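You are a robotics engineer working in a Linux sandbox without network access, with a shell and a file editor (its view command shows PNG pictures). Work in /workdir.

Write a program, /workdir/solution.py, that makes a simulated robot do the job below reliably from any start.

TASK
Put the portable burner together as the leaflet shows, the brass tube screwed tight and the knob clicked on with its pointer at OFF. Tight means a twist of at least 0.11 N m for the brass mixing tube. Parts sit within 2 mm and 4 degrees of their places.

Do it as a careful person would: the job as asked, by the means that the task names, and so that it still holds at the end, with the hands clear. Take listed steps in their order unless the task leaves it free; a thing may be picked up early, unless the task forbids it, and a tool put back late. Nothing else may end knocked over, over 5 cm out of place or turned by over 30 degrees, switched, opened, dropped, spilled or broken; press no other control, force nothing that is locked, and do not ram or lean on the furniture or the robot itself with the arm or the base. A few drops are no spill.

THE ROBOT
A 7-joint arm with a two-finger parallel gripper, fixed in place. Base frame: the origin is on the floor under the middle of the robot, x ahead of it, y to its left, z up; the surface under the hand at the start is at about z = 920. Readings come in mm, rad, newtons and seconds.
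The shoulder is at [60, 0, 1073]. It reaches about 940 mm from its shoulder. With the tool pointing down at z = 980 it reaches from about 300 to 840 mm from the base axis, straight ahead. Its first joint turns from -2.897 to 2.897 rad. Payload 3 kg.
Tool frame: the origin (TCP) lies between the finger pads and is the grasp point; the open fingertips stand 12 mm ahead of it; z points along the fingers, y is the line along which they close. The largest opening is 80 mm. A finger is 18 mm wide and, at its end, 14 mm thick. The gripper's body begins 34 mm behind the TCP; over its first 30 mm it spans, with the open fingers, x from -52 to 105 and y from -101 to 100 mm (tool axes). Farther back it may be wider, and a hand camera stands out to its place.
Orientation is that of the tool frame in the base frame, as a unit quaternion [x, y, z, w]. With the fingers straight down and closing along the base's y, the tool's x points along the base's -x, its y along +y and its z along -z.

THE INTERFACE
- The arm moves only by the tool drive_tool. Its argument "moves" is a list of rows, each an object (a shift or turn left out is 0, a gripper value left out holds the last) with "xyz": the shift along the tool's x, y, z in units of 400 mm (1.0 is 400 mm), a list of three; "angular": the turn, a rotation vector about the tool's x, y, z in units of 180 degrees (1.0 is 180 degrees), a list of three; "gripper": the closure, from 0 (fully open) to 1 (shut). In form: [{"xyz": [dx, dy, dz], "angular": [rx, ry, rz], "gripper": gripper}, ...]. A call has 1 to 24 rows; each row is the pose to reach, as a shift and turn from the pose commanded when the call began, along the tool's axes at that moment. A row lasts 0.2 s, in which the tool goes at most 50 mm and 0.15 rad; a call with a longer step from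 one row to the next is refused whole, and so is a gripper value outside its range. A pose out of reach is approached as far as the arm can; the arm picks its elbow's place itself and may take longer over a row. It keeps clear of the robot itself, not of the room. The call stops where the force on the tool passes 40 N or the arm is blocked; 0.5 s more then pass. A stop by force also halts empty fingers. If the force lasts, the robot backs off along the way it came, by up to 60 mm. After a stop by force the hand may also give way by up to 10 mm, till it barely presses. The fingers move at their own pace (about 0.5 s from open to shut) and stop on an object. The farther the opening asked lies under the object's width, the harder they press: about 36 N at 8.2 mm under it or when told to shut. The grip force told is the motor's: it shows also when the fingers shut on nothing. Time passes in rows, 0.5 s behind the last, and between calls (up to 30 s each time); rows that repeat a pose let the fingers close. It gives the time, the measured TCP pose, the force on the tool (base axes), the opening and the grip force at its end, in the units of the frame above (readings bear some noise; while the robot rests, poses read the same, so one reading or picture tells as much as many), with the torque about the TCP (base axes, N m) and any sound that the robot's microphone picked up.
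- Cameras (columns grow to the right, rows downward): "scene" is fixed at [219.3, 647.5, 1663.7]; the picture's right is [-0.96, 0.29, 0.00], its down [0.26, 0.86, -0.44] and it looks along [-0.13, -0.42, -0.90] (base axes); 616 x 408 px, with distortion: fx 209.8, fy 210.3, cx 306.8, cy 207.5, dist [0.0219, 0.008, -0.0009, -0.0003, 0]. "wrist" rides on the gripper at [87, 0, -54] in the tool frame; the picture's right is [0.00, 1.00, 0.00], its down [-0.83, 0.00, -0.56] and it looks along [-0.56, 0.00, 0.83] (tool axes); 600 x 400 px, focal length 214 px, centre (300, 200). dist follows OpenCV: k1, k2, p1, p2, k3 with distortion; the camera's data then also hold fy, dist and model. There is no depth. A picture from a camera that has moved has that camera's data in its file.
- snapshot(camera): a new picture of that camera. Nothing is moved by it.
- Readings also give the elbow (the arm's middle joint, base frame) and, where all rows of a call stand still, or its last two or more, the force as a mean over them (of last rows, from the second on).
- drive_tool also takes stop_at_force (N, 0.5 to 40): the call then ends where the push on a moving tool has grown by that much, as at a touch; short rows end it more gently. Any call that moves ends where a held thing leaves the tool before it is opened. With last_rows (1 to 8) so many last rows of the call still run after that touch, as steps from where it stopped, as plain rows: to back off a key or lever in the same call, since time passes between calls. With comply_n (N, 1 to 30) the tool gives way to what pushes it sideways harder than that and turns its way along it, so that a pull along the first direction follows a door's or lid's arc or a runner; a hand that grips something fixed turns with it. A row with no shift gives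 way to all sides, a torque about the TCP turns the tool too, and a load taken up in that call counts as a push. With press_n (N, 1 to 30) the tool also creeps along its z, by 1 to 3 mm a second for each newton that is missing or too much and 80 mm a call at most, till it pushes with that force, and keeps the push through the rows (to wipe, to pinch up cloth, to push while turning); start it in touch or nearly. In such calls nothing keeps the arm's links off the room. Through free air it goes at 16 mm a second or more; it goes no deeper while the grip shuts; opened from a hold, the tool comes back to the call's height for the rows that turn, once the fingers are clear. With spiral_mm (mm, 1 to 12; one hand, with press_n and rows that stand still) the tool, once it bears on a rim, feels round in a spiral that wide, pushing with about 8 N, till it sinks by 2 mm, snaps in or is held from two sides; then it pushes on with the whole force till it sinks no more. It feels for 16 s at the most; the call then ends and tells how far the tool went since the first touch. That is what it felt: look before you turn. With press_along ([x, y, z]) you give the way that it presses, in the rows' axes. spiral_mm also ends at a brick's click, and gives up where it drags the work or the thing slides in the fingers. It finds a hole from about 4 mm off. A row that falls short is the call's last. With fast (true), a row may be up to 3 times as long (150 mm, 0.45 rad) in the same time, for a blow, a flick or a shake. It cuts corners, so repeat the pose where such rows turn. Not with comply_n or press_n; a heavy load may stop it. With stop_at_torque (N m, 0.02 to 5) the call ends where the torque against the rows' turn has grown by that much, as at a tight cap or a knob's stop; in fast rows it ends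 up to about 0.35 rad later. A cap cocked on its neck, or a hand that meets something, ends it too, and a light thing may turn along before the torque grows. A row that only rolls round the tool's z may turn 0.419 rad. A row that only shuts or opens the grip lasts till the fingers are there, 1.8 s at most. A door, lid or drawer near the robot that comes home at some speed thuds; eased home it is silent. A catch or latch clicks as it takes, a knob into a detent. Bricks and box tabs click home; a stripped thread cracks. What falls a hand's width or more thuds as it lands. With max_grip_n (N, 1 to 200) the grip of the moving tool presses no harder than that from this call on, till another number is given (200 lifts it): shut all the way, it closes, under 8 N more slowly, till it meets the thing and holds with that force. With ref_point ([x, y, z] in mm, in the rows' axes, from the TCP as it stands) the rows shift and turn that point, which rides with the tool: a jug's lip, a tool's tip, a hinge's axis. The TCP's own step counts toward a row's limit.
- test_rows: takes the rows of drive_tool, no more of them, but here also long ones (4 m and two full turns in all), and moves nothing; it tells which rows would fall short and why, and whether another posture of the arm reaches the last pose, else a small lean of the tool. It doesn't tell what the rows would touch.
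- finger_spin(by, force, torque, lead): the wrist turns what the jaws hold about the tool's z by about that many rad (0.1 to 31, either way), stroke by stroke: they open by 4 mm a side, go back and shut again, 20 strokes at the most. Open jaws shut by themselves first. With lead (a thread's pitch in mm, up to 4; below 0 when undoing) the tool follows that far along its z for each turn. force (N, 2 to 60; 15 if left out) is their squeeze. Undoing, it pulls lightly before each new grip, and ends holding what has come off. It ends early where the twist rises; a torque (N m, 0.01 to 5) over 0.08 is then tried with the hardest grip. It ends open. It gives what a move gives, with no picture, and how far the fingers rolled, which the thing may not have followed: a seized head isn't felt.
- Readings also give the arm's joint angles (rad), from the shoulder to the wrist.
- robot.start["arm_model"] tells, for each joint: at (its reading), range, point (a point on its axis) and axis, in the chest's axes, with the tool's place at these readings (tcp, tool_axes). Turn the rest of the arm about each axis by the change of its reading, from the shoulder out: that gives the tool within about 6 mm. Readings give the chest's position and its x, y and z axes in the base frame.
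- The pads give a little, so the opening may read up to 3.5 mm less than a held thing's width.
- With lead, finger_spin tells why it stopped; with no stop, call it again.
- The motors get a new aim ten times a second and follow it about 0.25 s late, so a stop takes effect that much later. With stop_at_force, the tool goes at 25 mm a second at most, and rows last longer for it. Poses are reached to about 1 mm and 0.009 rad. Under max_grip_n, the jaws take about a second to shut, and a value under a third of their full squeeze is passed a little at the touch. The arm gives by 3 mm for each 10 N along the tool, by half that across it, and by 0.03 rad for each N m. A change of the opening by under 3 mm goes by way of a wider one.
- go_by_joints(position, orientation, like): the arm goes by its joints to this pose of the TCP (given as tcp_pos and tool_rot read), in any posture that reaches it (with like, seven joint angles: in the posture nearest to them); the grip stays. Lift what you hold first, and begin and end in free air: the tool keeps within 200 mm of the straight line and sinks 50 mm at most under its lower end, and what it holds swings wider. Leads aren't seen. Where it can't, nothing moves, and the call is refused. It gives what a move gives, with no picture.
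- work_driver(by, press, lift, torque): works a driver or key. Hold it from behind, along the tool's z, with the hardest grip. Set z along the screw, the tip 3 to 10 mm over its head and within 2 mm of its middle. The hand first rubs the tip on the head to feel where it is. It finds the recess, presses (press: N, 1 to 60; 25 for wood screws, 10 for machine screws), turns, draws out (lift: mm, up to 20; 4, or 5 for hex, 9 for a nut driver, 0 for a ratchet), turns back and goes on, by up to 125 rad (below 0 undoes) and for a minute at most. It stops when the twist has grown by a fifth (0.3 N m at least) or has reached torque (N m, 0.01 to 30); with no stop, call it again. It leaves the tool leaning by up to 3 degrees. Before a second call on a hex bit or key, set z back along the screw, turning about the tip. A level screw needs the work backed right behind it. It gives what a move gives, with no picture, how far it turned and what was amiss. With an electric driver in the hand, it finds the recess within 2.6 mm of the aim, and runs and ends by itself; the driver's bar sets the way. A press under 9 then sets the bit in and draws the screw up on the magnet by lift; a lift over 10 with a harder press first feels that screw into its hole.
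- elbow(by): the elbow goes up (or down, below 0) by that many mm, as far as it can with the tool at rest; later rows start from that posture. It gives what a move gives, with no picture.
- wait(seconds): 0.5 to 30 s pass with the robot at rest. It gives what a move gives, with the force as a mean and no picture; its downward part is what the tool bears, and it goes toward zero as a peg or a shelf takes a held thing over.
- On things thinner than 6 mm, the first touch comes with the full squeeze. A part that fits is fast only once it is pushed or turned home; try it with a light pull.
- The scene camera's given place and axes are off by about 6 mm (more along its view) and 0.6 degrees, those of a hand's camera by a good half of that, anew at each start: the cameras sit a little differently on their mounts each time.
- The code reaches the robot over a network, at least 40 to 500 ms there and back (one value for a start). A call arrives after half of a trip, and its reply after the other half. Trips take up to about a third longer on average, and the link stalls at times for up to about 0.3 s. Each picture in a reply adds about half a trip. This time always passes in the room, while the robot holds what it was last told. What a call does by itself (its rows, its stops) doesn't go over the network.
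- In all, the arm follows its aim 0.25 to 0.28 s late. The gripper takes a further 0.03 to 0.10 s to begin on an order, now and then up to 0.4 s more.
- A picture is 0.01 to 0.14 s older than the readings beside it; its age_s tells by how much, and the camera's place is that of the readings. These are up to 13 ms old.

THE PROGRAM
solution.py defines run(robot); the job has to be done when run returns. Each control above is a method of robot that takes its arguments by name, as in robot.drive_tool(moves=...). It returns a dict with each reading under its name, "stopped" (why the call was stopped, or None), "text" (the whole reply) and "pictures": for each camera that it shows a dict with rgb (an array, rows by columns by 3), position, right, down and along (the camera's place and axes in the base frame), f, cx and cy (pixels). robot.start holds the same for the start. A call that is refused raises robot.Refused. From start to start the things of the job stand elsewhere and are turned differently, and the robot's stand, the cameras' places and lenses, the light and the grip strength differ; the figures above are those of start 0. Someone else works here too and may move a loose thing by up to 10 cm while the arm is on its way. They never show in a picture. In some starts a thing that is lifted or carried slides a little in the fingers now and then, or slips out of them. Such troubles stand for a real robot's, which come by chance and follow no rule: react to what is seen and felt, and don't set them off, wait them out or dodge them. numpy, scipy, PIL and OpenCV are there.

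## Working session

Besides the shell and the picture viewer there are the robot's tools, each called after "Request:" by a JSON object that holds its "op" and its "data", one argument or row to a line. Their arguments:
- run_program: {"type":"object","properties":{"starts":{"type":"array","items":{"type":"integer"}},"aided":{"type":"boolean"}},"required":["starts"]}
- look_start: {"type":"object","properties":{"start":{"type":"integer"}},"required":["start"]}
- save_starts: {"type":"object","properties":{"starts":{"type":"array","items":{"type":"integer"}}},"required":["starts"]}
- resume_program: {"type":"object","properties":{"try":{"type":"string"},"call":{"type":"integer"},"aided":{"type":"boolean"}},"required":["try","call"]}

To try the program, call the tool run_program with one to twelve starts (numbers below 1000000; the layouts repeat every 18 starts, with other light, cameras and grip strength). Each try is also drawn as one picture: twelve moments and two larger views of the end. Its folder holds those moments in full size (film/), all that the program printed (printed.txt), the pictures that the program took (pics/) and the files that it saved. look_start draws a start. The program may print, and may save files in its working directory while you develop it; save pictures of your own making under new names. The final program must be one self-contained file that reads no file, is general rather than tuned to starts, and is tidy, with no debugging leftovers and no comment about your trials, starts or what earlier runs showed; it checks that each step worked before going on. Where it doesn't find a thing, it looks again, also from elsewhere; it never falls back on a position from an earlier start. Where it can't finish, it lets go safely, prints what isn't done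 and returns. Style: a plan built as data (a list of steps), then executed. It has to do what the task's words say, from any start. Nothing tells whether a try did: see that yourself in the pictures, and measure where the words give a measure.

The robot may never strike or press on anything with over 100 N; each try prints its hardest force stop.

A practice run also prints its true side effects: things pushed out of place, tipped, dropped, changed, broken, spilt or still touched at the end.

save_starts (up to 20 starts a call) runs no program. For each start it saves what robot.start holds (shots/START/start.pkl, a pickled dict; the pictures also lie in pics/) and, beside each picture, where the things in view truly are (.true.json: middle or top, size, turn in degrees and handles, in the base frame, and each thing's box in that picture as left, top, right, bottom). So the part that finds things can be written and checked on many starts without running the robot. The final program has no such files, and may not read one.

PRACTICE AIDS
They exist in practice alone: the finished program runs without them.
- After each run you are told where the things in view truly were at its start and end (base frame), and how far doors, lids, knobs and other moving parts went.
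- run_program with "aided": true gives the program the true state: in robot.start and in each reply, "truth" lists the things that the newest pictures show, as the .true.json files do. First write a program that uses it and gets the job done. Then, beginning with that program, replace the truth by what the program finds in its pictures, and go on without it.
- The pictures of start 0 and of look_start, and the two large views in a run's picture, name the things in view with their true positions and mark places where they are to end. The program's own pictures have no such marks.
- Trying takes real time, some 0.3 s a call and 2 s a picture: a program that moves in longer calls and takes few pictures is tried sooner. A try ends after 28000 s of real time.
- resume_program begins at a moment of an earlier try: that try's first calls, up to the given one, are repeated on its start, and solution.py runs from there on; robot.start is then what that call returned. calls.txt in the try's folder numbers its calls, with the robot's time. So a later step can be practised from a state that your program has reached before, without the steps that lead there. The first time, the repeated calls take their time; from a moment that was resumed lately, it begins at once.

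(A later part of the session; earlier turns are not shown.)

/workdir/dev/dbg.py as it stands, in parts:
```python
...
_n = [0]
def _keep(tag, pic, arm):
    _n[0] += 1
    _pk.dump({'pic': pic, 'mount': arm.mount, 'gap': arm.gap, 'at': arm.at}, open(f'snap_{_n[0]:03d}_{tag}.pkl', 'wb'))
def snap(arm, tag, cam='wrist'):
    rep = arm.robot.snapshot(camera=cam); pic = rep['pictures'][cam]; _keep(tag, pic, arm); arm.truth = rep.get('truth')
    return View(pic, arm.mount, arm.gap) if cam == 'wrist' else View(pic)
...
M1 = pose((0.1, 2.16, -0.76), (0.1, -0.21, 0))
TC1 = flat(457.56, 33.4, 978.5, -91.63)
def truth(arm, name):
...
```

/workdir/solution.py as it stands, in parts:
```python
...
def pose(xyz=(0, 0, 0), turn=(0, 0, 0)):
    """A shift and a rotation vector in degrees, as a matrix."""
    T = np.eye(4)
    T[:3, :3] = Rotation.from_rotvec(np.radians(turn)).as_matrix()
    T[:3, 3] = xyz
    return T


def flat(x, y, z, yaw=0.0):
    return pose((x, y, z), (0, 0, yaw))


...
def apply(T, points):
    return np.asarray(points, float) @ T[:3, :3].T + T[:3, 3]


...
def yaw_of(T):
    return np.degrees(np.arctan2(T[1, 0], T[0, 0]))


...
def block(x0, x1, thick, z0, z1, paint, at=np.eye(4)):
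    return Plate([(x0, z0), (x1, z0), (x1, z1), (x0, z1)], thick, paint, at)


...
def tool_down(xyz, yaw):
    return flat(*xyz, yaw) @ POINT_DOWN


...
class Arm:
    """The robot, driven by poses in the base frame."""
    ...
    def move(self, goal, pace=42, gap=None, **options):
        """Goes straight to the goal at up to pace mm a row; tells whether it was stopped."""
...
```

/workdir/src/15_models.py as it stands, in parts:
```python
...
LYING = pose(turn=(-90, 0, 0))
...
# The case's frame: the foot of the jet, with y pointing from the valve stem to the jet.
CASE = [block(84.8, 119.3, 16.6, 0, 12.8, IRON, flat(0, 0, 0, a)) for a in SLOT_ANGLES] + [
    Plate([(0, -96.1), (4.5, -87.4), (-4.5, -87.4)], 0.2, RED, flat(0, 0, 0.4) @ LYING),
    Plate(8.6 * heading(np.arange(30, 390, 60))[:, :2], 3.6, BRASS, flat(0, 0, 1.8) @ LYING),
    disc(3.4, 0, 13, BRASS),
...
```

View /workdir/v/a.png

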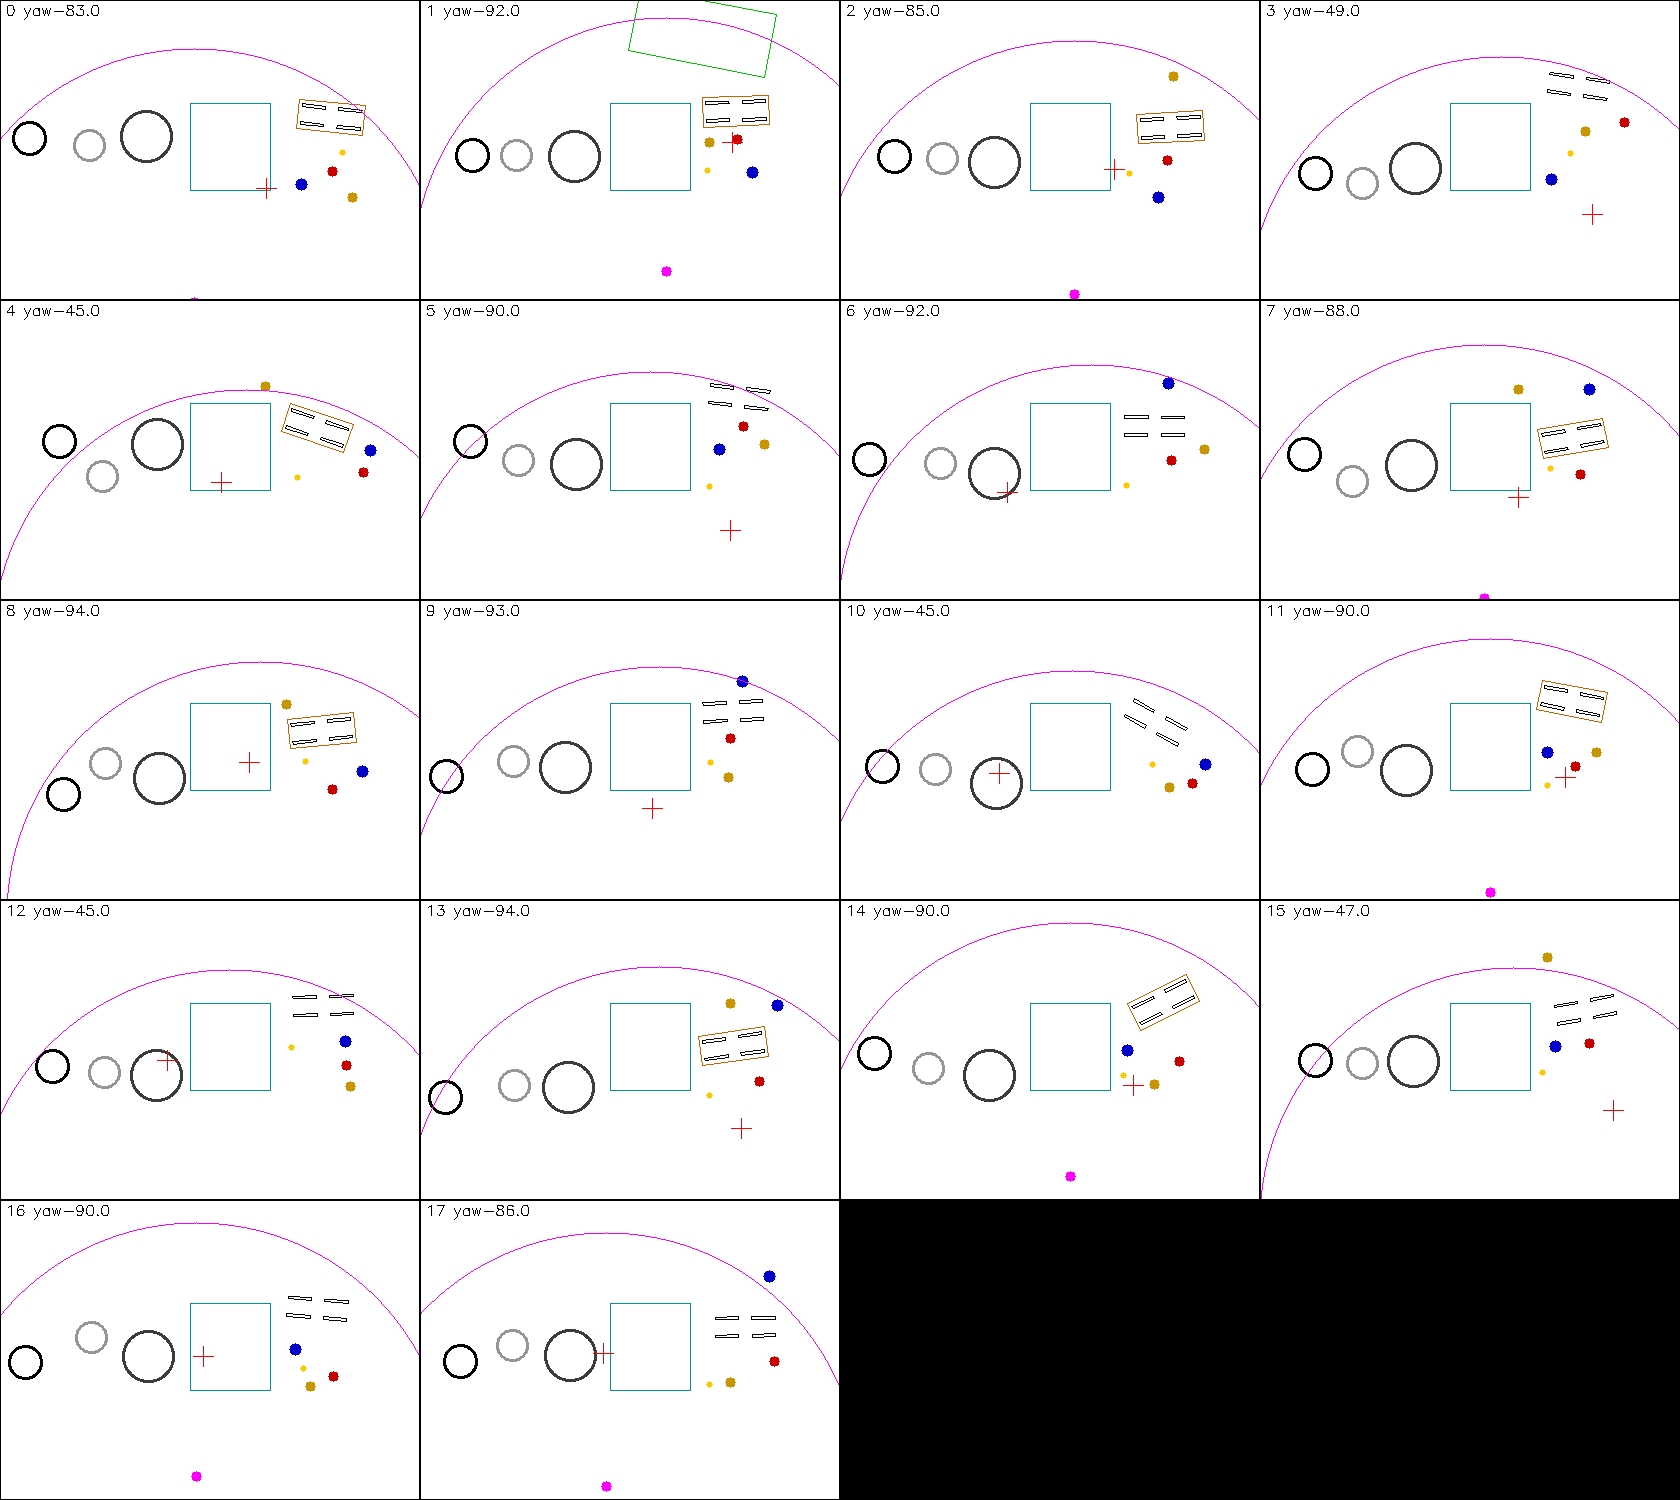

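```bash
cd /workdir && python3 - <<'EOF'
s=open('src/15_models.py').read()
s=s.replace("block(84.8, 119.3, 16.6, 0, 12.8,","block(84.8, 119.3, 16.6, 0.4, 13.3,").replace("flat(0, 0, 0.4) @ LYING","flat(0, 0, 0.9) @ LYING").replace("flat(0, 0, 1.8) @ LYING","flat(0, 0, 2.3) @ LYING")
open('src/15_models.py','w').write(s)
s=open('dev/dbg.py').read()
s=s.replace("def _keep(tag, pic, arm):","def _keep(tag, pic, arm, truth=None):").replace("'at': arm.at}","'at': arm.at, 'truth': truth}").replace("_keep(tag, pic, arm);","_keep(tag, pic, arm, rep.get('truth'));")
open('dev/dbg.py','w').write(s)
EOF
sed -i 's/978.5, -91.63/978, -91.63/' dev/dbg.py dev/lib.py
cat > dev/e11.py <<'EOF'
def run(robot):
    a = Arm(robot)
    _keep('start', robot.start['pictures']['wrist'], a, robot.start['truth'])
    c = [t for t in robot.start['truth'] if 'case' in t['name']][0]
    C = flat(*c['centre'][:2], 978, c['yaw']) @ pose((0, 20, 0))
    def go(x, y, z, yaw, tag):
        a.move(tool_down(apply(C, (x, y, z - 978)), yaw_of(C) + 90 + yaw)); snap(a, tag)
        print(tag, a.reply['joint angles'], a.reply['stopped'], round(float(np.linalg.norm(a.at[:3, 3] - apply(C, (x, y, z - 978)))), 1))
    go(-400, -110, 1230, 0, 'left')
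    go(0, -110, 1230, 0, 'mid')
    go(240, -110, 1230, 0, 'right')
    go(130, 30, 1200, -60, 'side')
    go(0, 0, 1090, -55, 'c0')
    go(0, 0, 1090, 55, 'c1')
    go(0, 0, 1090, 165, 'c2')
EOF
cat src/*.py dev/dbg.py dev/e11.py > solution.py; python3 -c "import solution"
```

```text
(no output)
```

Request:
{"op": "run_program", "data": {
  "starts": [18,19,20,21,22,23,24,25,26],
  "aided": true
}}

```text
start 18: the program ran to its end; ended at 23 s after 14 calls; force stops 0; side effects: none; picture: runs/013_start18/film.png
truly, at the start (base frame, mm): portable burner case middle [542.0, -50.0, 957.0], turned -83.0 degrees; drip ring middle [543.0, 207.0, 928.0], turned -84.0 degrees; large burner crown middle [496.0, 376.0, 932.0], turned 84.0 degrees; cap ring middle [495.0, 557.0, 927.0], turned 71.0 degrees; small burner crown middle [437.0, -436.0, 934.0], turned 0.0 degrees; small burner cap middle [457.0, -278.0, 927.0], turned -173.0 degrees; wok support finger middle [641.0, -287.0, 974.0], turned 91.0 degrees; wok support finger middle [695.0, -286.0, 974.0], turned 91.0 degrees; wok support finger middle [643.0, -398.0, 974.0], turned -89.0 degrees; wok support finger middle [697.0, -397.0, 974.0], turned -89.0 degrees; brass mixing tube middle [566.0, -389.0, 934.0], turned -72.0 degrees; gas knob middle [505.0, -366.0, 931.0], turned -157.0 degrees; finger rest middle [669.0, -342.0, 932.0], turned -89.0 degrees
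truly, at the end (base frame, mm): portable burner case middle [542.0, -50.0, 957.0], turned -83.0 degrees; drip ring middle [543.0, 207.0, 928.0], turned -84.0 degrees; large burner crown middle [496.0, 376.0, 932.0], turned 84.0 degrees; cap ring middle [495.0, 557.0, 927.0], turned 71.0 degrees; small burner crown middle [437.0, -436.0, 934.0], turned 0.0 degrees; small burner cap middle [457.0, -278.0, 927.0], turned -173.0 degrees; wok support finger middle [641.0, -287.0, 974.0], turned 91.0 degrees; gas knob middle [505.0, -366.0, 931.0], turned -157.0 degrees; finger rest middle [669.0, -342.0, 932.0], turned -89.0 degrees; portable burner leaflet middle [914.0, -226.0, 1053.0], turned -104.0 degrees
left [0.148, -0.295, 0.532, 1.932, 0.148, 1.468, 0.524] None 1.9
mid [-0.077, -0.51, -0.058, 2.173, -0.03, 1.478, -0.244] None 2.1
right [-0.206, -0.145, -0.377, 1.812, -0.054, 1.466, -0.693] None 1.8
side [-0.108, 0.04, -0.202, 1.688, 0.012, 1.414, 0.611] None 1.3
c0 [-0.005, -0.15, -0.084, 2.194, -0.016, 1.094, 0.759] None 1.5
c1 [0.106, -0.145, -0.192, 2.182, -0.03, 1.103, -1.152] None 0.5
c2 [0.222, -0.152, -0.302, 2.183, -0.052, 1.103, -3.061] None 0.7

start 19: the program ran to its end; ended at 23 s after 14 calls; force stops 0; side effects: none; picture: runs/013_start19/film.png
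truly, at the start (base frame, mm): portable burner case middle [438.0, 34.0, 957.0], turned -92.0 degrees; drip ring middle [419.0, 263.0, 928.0], turned -80.0 degrees; large burner crown middle [428.0, 440.0, 932.0], turned 70.0 degrees; cap ring middle [432.0, 574.0, 927.0], turned 6.0 degrees; small burner crown middle [446.0, -144.0, 934.0], turned 121.0 degrees; small burner cap middle [351.0, -272.0, 927.0], turned -118.0 degrees; wok support finger middle [511.0, -174.0, 974.0], turned 90.0 degrees; wok support finger middle [565.0, -173.0, 974.0], turned 90.0 degrees; wok support finger middle [511.0, -285.0, 974.0], turned -90.0 degrees; wok support finger middle [565.0, -284.0, 974.0], turned -90.0 degrees; brass mixing tube middle [361.0, -135.0, 934.0], turned 93.0 degrees; gas knob middle [451.0, -230.0, 931.0], turned -62.0 degrees
truly, at the end (base frame, mm): portable burner case middle [438.0, 34.0, 957.0], turned -92.0 degrees; drip ring middle [419.0, 263.0, 928.0], turned -80.0 degrees; large burner crown middle [428.0, 440.0, 932.0], turned 70.0 degrees; cap ring middle [432.0, 574.0, 927.0], turned 6.0 degrees; small burner crown middle [446.0, -144.0, 934.0], turned 121.0 degrees; small burner cap middle [351.0, -272.0, 927.0], turned -118.0 degrees; wok support finger middle [511.0, -174.0, 974.0], turned 90.0 degrees; wok support finger middle [565.0, -173.0, 974.0], turned 90.0 degrees; wok support finger middle [511.0, -285.0, 974.0], turned -90.0 degrees; wok support finger middle [565.0, -284.0, 974.0], turned -90.0 degrees; brass mixing tube middle [361.0, -135.0, 934.0], turned 93.0 degrees; gas knob middle [451.0, -230.0, 931.0], turned -62.0 degrees; finger rest middle [538.0, -229.0, 932.0], turned -90.0 degrees; portable burner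 leaflet middle [779.0, -136.0, 1053.0], turned -103.0 degrees
left [0.817, -0.091, 0.141, 1.77, 0.012, 1.464, 0.986] None 2.4
mid [0.588, -0.89, -0.281, 2.379, -0.218, 1.632, 0.431] None 2.3
right [0.485, -0.974, -0.66, 2.241, -0.541, 1.735, 0.014] None 0.7
side [0.45, -0.478, -0.546, 2.147, -0.246, 1.417, 1.075] None 1.4
c0 [0.527, -0.517, -0.4, 2.498, -0.215, 1.129, 1.26] None 1.1
c1 [0.92, -0.646, -0.731, 2.471, -0.445, 1.216, -0.461] None 1.6
c2 [1.288, -0.944, -0.97, 2.438, -0.74, 1.417, -2.128] None 1.1

start 20: the program ran to its end; ended at 25 s after 14 calls; force stops 0; side effects: none; picture: runs/013_start20/film.png
truly, at the start (base frame, mm): portable burner case middle [505.0, 52.0, 957.0], turned -85.0 degrees; drip ring middle [437.0, 278.0, 928.0], turned -88.0 degrees; large burner crown middle [437.0, 434.0, 932.0], turned -76.0 degrees; cap ring middle [429.0, 580.0, 927.0], turned 100.0 degrees; small burner crown middle [745.0, -241.0, 934.0], turned -150.0 degrees; small burner cap middle [376.0, -228.0, 927.0], turned 143.0 degrees; wok support finger middle [556.0, -194.0, 974.0], turned 98.0 degrees; wok support finger middle [610.0, -187.0, 974.0], turned 98.0 degrees; wok support finger middle [571.0, -304.0, 974.0], turned -82.0 degrees; wok support finger middle [625.0, -297.0, 974.0], turned -82.0 degrees; brass mixing tube middle [440.0, -134.0, 934.0], turned -80.0 degrees; gas knob middle [491.0, -243.0, 931.0], turned 166.0 degrees
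truly, at the end (base frame, mm): portable burner case middle [505.0, 52.0, 957.0], turned -85.0 degrees; drip ring middle [437.0, 278.0, 928.0], turned -88.0 degrees; large burner crown middle [437.0, 434.0, 932.0], turned -76.0 degrees; cap ring middle [429.0, 580.0, 927.0], turned 100.0 degrees; small burner crown middle [745.0, -241.0, 934.0], turned -150.0 degrees; small burner cap middle [376.0, -228.0, 927.0], turned 143.0 degrees; wok support finger middle [556.0, -194.0, 974.0], turned 98.0 degrees; wok support finger middle [610.0, -187.0, 974.0], turned 98.0 degrees; brass mixing tube middle [440.0, -134.0, 934.0], turned -80.0 degrees; gas knob middle [491.0, -243.0, 931.0], turned 166.0 degrees; finger rest middle [591.0, -245.0, 932.0], turned -82.0 degrees; portable burner leaflet middle [903.0, -124.0, 1053.0], turned -90.0 degrees; left pan support middle [833.0, 350.0, 951.0], turned -90.0 degrees
left [0.749, -0.051, 0.192, 1.717, 0.01, 1.475, 0.859] None 3.0
mid [0.513, -0.646, -0.278, 2.251, -0.166, 1.52, 0.204] None 4.8
right [0.419, -0.583, -0.667, 2.077, -0.347, 1.546, -0.239] None 3.0
side [0.367, -0.182, -0.469, 1.918, -0.082, 1.379, 0.881] None 3.1
c0 [0.487, -0.257, -0.349, 2.292, -0.093, 1.098, 1.063] None 3.5
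c1 [0.716, -0.304, -0.559, 2.297, -0.183, 1.114, -0.787] None 1.5
c2 [1.028, -0.396, -0.834, 2.295, -0.325, 1.14, -2.595] None 1.6

start 21: the program ran to its end; ended at 22 s after 14 calls; force stops 0; side effects: none; picture: runs/013_start21/film.png
truly, at the start (base frame, mm): portable burner case middle [410.0, 350.0, 957.0], turned -49.0 degrees; drip ring middle [214.0, 479.0, 928.0], turned 51.0 degrees; large burner crown middle [72.0, 569.0, 932.0], turned -38.0 degrees; cap ring middle [2.0, 699.0, 927.0], turned 157.0 degrees; small burner crown middle [633.0, 164.0, 934.0], turned -116.0 degrees; small burner cap middle [458.0, 147.0, 927.0], turned 19.0 degrees; wok support finger middle [671.0, 300.0, 974.0], turned 123.0 degrees; wok support finger middle [716.0, 330.0, 974.0], turned 123.0 degrees; wok support finger middle [731.0, 207.0, 974.0], turned -57.0 degrees; wok support finger middle [777.0, 237.0, 974.0], turned -57.0 degrees; brass mixing tube middle [554.0, 152.0, 934.0], turned -2.0 degrees; gas knob middle [734.0, 93.0, 931.0], turned -79.0 degrees
truly, at the end (base frame, mm): portable burner case middle [410.0, 350.0, 957.0], turned -49.0 degrees; drip ring middle [214.0, 479.0, 928.0], turned 51.0 degrees; large burner crown middle [72.0, 569.0, 932.0], turned -38.0 degrees; cap ring middle [2.0, 699.0, 927.0], turned 157.0 degrees; small burner crown middle [633.0, 164.0, 934.0], turned -116.0 degrees; small burner cap middle [458.0, 147.0, 927.0], turned 19.0 degrees; wok support finger middle [671.0, 300.0, 974.0], turned 123.0 degrees; wok support finger middle [716.0, 330.0, 974.0], turned 123.0 degrees; wok support finger middle [731.0, 207.0, 974.0], turned -57.0 degrees; wok support finger middle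 [777.0, 237.0, 974.0], turned -57.0 degrees; brass mixing tube middle [554.0, 152.0, 934.0], turned -2.0 degrees; gas knob middle [734.0, 93.0, 931.0], turned -79.0 degrees; finger rest middle [724.0, 269.0, 932.0], turned -57.0 degrees; portable burner leaflet middle [824.0, 527.0, 1053.0], turned -39.0 degrees
left [1.1, 0.124, 0.478, 1.525, -0.059, 1.506, 0.862] None 2.3
mid [0.831, -0.478, -0.021, 2.145, -0.01, 1.475, 0.098] None 1.3
right [0.686, -0.368, -0.363, 2.025, -0.129, 1.463, -0.356] None 1.6
side [0.681, -0.035, -0.136, 1.775, -0.003, 1.4, 0.876] None 1.3
c0 [0.778, -0.112, 0.007, 2.152, -0.002, 1.101, 1.033] None 1.3
c1 [0.829, -0.108, -0.045, 2.145, -0.005, 1.108, -0.892] None 0.3
c2 [1.011, -0.112, -0.222, 2.143, -0.026, 1.11, -2.796] None 0.9

start 22: the program ran to its end; ended at 24 s after 14 calls; force stops 0; side effects: none; picture: runs/013_start22/film.png
truly, at the start (base frame, mm): portable burner case middle [446.0, 456.0, 957.0], turned -45.0 degrees; drip ring middle [295.0, 617.0, 928.0], turned -38.0 degrees; large burner crown middle [110.0, 667.0, 932.0], turned -37.0 degrees; cap ring middle [91.0, 833.0, 927.0], turned -143.0 degrees; small burner crown middle [650.0, 512.0, 934.0], turned -151.0 degrees; small burner cap middle [739.0, 149.0, 927.0], turned -156.0 degrees; wok support finger middle [623.0, 349.0, 974.0], turned 116.0 degrees; wok support finger middle [672.0, 373.0, 974.0], turned 116.0 degrees; wok support finger middle [673.0, 249.0, 974.0], turned -64.0 degrees; wok support finger middle [721.0, 273.0, 974.0], turned -64.0 degrees; brass mixing tube middle [524.0, 249.0, 934.0], turned -156.0 degrees; gas knob middle [676.0, 118.0, 931.0], turned 138.0 degrees; finger rest middle [672.0,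 311.0, 932.0], turned -64.0 degrees
truly, at the end (base frame, mm): portable burner case middle [446.0, 456.0, 957.0], turned -45.0 degrees; drip ring middle [295.0, 617.0, 928.0], turned -38.0 degrees; large burner crown middle [110.0, 667.0, 932.0], turned -37.0 degrees; cap ring middle [91.0, 833.0, 927.0], turned -143.0 degrees; wok support finger middle [623.0, 349.0, 974.0], turned 116.0 degrees; brass mixing tube middle [524.0, 249.0, 934.0], turned -156.0 degrees; gas knob middle [676.0, 118.0, 931.0], turned 138.0 degrees; finger rest middle [672.0, 311.0, 932.0], turned -64.0 degrees; portable burner leaflet middle [873.0, 601.0, 1053.0], turned -42.0 degrees
left [1.18, 0.494, 0.517, 1.026, -0.239, 1.676, 0.838] None 1.9
mid [0.637, -0.169, 0.222, 1.847, 0.04, 1.461, 0.068] None 1.1
right [0.438, -0.059, -0.012, 1.731, 0.002, 1.47, -0.358] None 2.2
side [0.66, 0.309, 0.005, 1.321, -0.005, 1.513, 0.925] None 1.9
c0 [0.777, 0.202, 0.099, 1.756, -0.023, 1.187, 1.056] None 2.1
c1 [0.625, 0.204, 0.264, 1.763, -0.061, 1.183, -0.843] None 0.6
c2 [0.464, 0.218, 0.438, 1.761, -0.101, 1.185, -2.737] None 0.7

start 23: the program ran to its end; ended at 24 s after 14 calls; force stops 0; side effects: none; picture: runs/013_start23/film.png
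truly, at the start (base frame, mm): portable burner case middle [601.0, 0.0, 957.0], turned -90.0 degrees; drip ring middle [547.0, 224.0, 928.0], turned -98.0 degrees; large burner crown middle [560.0, 399.0, 932.0], turned -76.0 degrees; cap ring middle [619.0, 545.0, 927.0], turned 145.0 degrees; small burner crown middle [609.0, -344.0, 934.0], turned -76.0 degrees; small burner cap middle [595.0, -208.0, 927.0], turned -105.0 degrees; wok support finger middle [732.0, -211.0, 974.0], turned 83.0 degrees; wok support finger middle [785.0, -217.0, 974.0], turned 83.0 degrees; wok support finger middle [719.0, -321.0, 974.0], turned -97.0 degrees; wok support finger middle [773.0, -327.0, 974.0], turned -97.0 degrees; brass mixing tube middle [483.0, -180.0, 934.0], turned -135.0 degrees; gas knob middle [662.0, -281.0, 931.0], turned 3.0 degrees
truly, at the end (base frame, mm): portable burner case middle [601.0, 0.0, 957.0], turned -90.0 degrees; drip ring middle [547.0, 224.0, 928.0], turned -98.0 degrees; large burner crown middle [560.0, 399.0, 932.0], turned -76.0 degrees; cap ring middle [619.0, 545.0, 927.0], turned 145.0 degrees; small burner crown middle [609.0, -344.0, 934.0], turned -76.0 degrees; small burner cap middle [595.0, -208.0, 927.0], turned -105.0 degrees; wok support finger middle [732.0, -211.0, 974.0], turned 83.0 degrees; wok support finger middle [785.0, -217.0, 974.0], turned 83.0 degrees; wok support finger middle [719.0, -321.0, 974.0], turned -97.0 degrees; wok support finger middle [773.0, -327.0, 974.0], turned -97.0 degrees; brass mixing tube middle [483.0, -180.0, 934.0], turned -135.0 degrees; gas knob middle [662.0, -281.0, 931.0], turned 3.0 degrees; finger rest middle [752.0, -269.0, 932.0], turned -97.0 degrees; portable burner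 leaflet middle [974.0, -180.0, 1053.0], turned -102.0 degrees
left [0.269, 0.169, 0.51, 1.47, -0.082, 1.525, 0.777] None 1.7
mid [-0.051, -0.337, 0.044, 2.016, 0.016, 1.463, -0.012] None 2.5
right [-0.213, -0.157, -0.25, 1.838, -0.038, 1.456, -0.456] None 3.0
side [-0.112, 0.131, -0.117, 1.578, 0.014, 1.435, 0.822] None 3.8
c0 [0.009, 0.024, -0.01, 1.986, 0.0, 1.134, 0.96] None 1.3
c1 [-0.009, 0.019, 0.009, 1.993, 0.0, 1.126, -0.963] None 1.7
c2 [-0.026, 0.026, 0.026, 1.984, 0.003, 1.131, -2.882] None 0.8

start 24: the program ran to its end; ended at 23 s after 14 calls; force stops 0; side effects: none; picture: runs/013_start24/film.png
truly, at the start (base frame, mm): portable burner case middle [581.0, 44.0, 957.0], turned -92.0 degrees; drip ring middle [508.0, 276.0, 928.0], turned -87.0 degrees; large burner crown middle [544.0, 438.0, 932.0], turned 150.0 degrees; cap ring middle [565.0, 653.0, 927.0], turned -104.0 degrees; small burner crown middle [558.0, -363.0, 934.0], turned -11.0 degrees; small burner cap middle [763.0, -261.0, 927.0], turned 153.0 degrees; wok support finger middle [611.0, -156.0, 974.0], turned 88.0 degrees; wok support finger middle [665.0, -159.0, 974.0], turned 88.0 degrees; wok support finger middle [606.0, -267.0, 974.0], turned -92.0 degrees; wok support finger middle [660.0, -270.0, 974.0], turned -92.0 degrees; brass mixing tube middle [458.0, -122.0, 934.0], turned 131.0 degrees; gas knob middle [529.0, -261.0, 931.0], turned -24.0 degrees; finger rest middle [635.0, -213.0, 932.0], turned -92.0 degrees
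truly, at the end (base frame, mm): portable burner case middle [581.0, 44.0, 957.0], turned -92.0 degrees; drip ring middle [508.0, 276.0, 928.0], turned -87.0 degrees; large burner crown middle [544.0, 438.0, 932.0], turned 150.0 degrees; cap ring middle [565.0, 653.0, 927.0], turned -104.0 degrees; wok support finger middle [611.0, -156.0, 974.0], turned 88.0 degrees; wok support finger middle [665.0, -159.0, 974.0], turned 88.0 degrees; brass mixing tube middle [458.0, -122.0, 934.0], turned 131.0 degrees; gas knob middle [529.0, -261.0, 931.0], turned -24.0 degrees; finger rest middle [635.0, -213.0, 932.0], turned -92.0 degrees; portable burner leaflet middle [951.0, -141.0, 1053.0], turned -82.0 degrees; left pan support middle [883.0, 350.0, 951.0], turned -90.0 degrees
left [0.272, 0.291, 0.635, 1.337, -0.173, 1.571, 0.922] None 1.3
mid [-0.129, -0.405, 0.195, 2.077, 0.075, 1.464, 0.075] None 1.6
right [-0.279, -0.302, -0.126, 1.983, -0.038, 1.457, -0.363] None 1.1
side [-0.225, 0.037, 0.073, 1.693, -0.005, 1.412, 0.932] None 1.4
c0 [-0.105, -0.033, 0.183, 2.059, 0.007, 1.114, 1.073] None 1.1
c1 [-0.072, -0.026, 0.15, 2.049, 0.003, 1.119, -0.843] None 0.8
c2 [-0.04, -0.026, 0.119, 2.051, 0.005, 1.117, -2.768] None 0.7

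start 25: the program ran to its end; ended at 29 s after 14 calls; force stops 0; side effects: none; picture: runs/013_start25/film.png
truly, at the start (base frame, mm): portable burner case middle [520.0, -4.0, 957.0], turned -88.0 degrees; drip ring middle [457.0, 233.0, 928.0], turned -14.0 degrees; large burner crown middle [400.0, 410.0, 932.0], turned -12.0 degrees; cap ring middle [478.0, 558.0, 927.0], turned -150.0 degrees; small burner crown middle [698.0, -82.0, 934.0], turned 155.0 degrees; small burner cap middle [704.0, -298.0, 927.0], turned -62.0 degrees; wok support finger middle [517.0, -203.0, 974.0], turned 102.0 degrees; wok support finger middle [570.0, -192.0, 974.0], turned 102.0 degrees; wok support finger middle [541.0, -312.0, 974.0], turned -78.0 degrees; wok support finger middle [593.0, -300.0, 974.0], turned -78.0 degrees; brass mixing tube middle [461.0, -187.0, 934.0], turned -100.0 degrees; gas knob middle [448.0, -277.0, 931.0], turned 123.0 degrees
truly, at the end (base frame, mm): portable burner case middle [520.0, -4.0, 957.0], turned -88.0 degrees; drip ring middle [457.0, 233.0, 928.0], turned -14.0 degrees; large burner crown middle [400.0, 410.0, 932.0], turned -12.0 degrees; cap ring middle [478.0, 558.0, 927.0], turned -150.0 degrees; small burner crown middle [698.0, -82.0, 934.0], turned 155.0 degrees; wok support finger middle [517.0, -203.0, 974.0], turned 102.0 degrees; wok support finger middle [570.0, -192.0, 974.0], turned 102.0 degrees; brass mixing tube middle [461.0, -187.0, 934.0], turned -100.0 degrees; gas knob middle [448.0, -277.0, 931.0], turned 123.0 degrees; finger rest middle [555.0, -252.0, 932.0], turned -78.0 degrees; portable burner leaflet middle [854.0, -201.0, 1053.0], turned -89.0 degrees; left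 pan support middle [833.0, 300.0, 951.0], turned -90.0 degrees
left [0.244, -0.119, 0.55, 1.778, 0.063, 1.463, 0.752] None 1.1
mid [0.037, -0.592, -0.038, 2.236, -0.023, 1.494, -0.03] None 2.0
right [-0.093, -0.372, -0.398, 2.019, -0.141, 1.466, -0.487] None 0.8
side [-0.086, -0.101, -0.154, 1.854, -0.021, 1.393, 0.778] None 1.3
c0 [0.016, -0.215, -0.019, 2.26, -0.005, 1.098, 0.927] None 0.8
c1 [0.182, -0.218, -0.176, 2.26, -0.047, 1.101, -0.969] None 0.4
c2 [0.36, -0.232, -0.346, 2.262, -0.086, 1.1, -2.854] None 0.7

start 26: the program ran to its end; ended at 25 s after 14 calls; force stops 0; side effects: none; picture: runs/013_start26/film.png
truly, at the start (base frame, mm): portable burner case middle [574.0, 56.0, 957.0], turned -94.0 degrees; drip ring middle [495.0, 278.0, 928.0], turned -90.0 degrees; large burner crown middle [550.0, 438.0, 932.0], turned 10.0 degrees; cap ring middle [465.0, 570.0, 927.0], turned 92.0 degrees; small burner crown middle [692.0, -121.0, 934.0], turned 99.0 degrees; small burner cap middle [472.0, -338.0, 927.0], turned 88.0 degrees; wok support finger middle [575.0, -169.0, 974.0], turned 92.0 degrees; wok support finger middle [629.0, -167.0, 974.0], turned 92.0 degrees; wok support finger middle [579.0, -280.0, 974.0], turned -88.0 degrees; wok support finger middle [633.0, -278.0, 974.0], turned -88.0 degrees; brass mixing tube middle [514.0, -168.0, 934.0], turned -115.0 degrees; gas knob middle [425.0, -242.0, 931.0], turned -79.0 degrees
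truly, at the end (base frame, mm): portable burner case middle [574.0, 56.0, 957.0], turned -94.0 degrees; drip ring middle [495.0, 278.0, 928.0], turned -90.0 degrees; large burner crown middle [550.0, 438.0, 932.0], turned 10.0 degrees; cap ring middle [465.0, 570.0, 927.0], turned 92.0 degrees; small burner crown middle [692.0, -121.0, 934.0], turned 99.0 degrees; small burner cap middle [472.0, -338.0, 927.0], turned 88.0 degrees; wok support finger middle [575.0, -169.0, 974.0], turned 92.0 degrees; wok support finger middle [629.0, -167.0, 974.0], turned 92.0 degrees; wok support finger middle [579.0, -280.0, 974.0], turned -88.0 degrees; wok support finger middle [633.0, -278.0, 974.0], turned -88.0 degrees; brass mixing tube middle [514.0, -168.0, 934.0], turned -115.0 degrees; gas knob middle [425.0, -242.0, 931.0], turned -79.0 degrees; finger rest middle [604.0, -224.0, 932.0], turned -88.0 degrees; portable burner leaflet middle [905.0, -147.0, 1053.0], turned -99.0 degrees; left pan support middle [883.0, 350.0, 951.0], turned -90.0 degrees
left [0.607, 0.321, 0.248, 1.241, -0.079, 1.592, 0.915] None 2.0
mid [0.297, -0.414, -0.124, 2.087, -0.049, 1.464, 0.26] None 1.3
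right [0.124, -0.407, -0.435, 2.042, -0.166, 1.473, -0.192] None 1.4
side [0.124, -0.005, -0.258, 1.74, -0.003, 1.407, 0.979] None 1.8
c0 [0.23, -0.045, -0.129, 2.075, -0.003, 1.112, 1.134] None 1.4
c1 [0.25, -0.044, -0.147, 2.072, -0.007, 1.112, -0.782] None 1.2
c2 [0.271, -0.044, -0.166, 2.072, -0.007, 1.115, -2.7] None 1.3
```

```bash
cd /workdir; ls runs
```

```text
002_start1
003_start1
004_start1
005_start1
006_start1
007_start1
008_start1
009_start1
010_start1
011_start1
012_start1
013_start18
013_start19
013_start20
013_start21
013_start22
013_start23
013_start24
013_start25
013_start26
```

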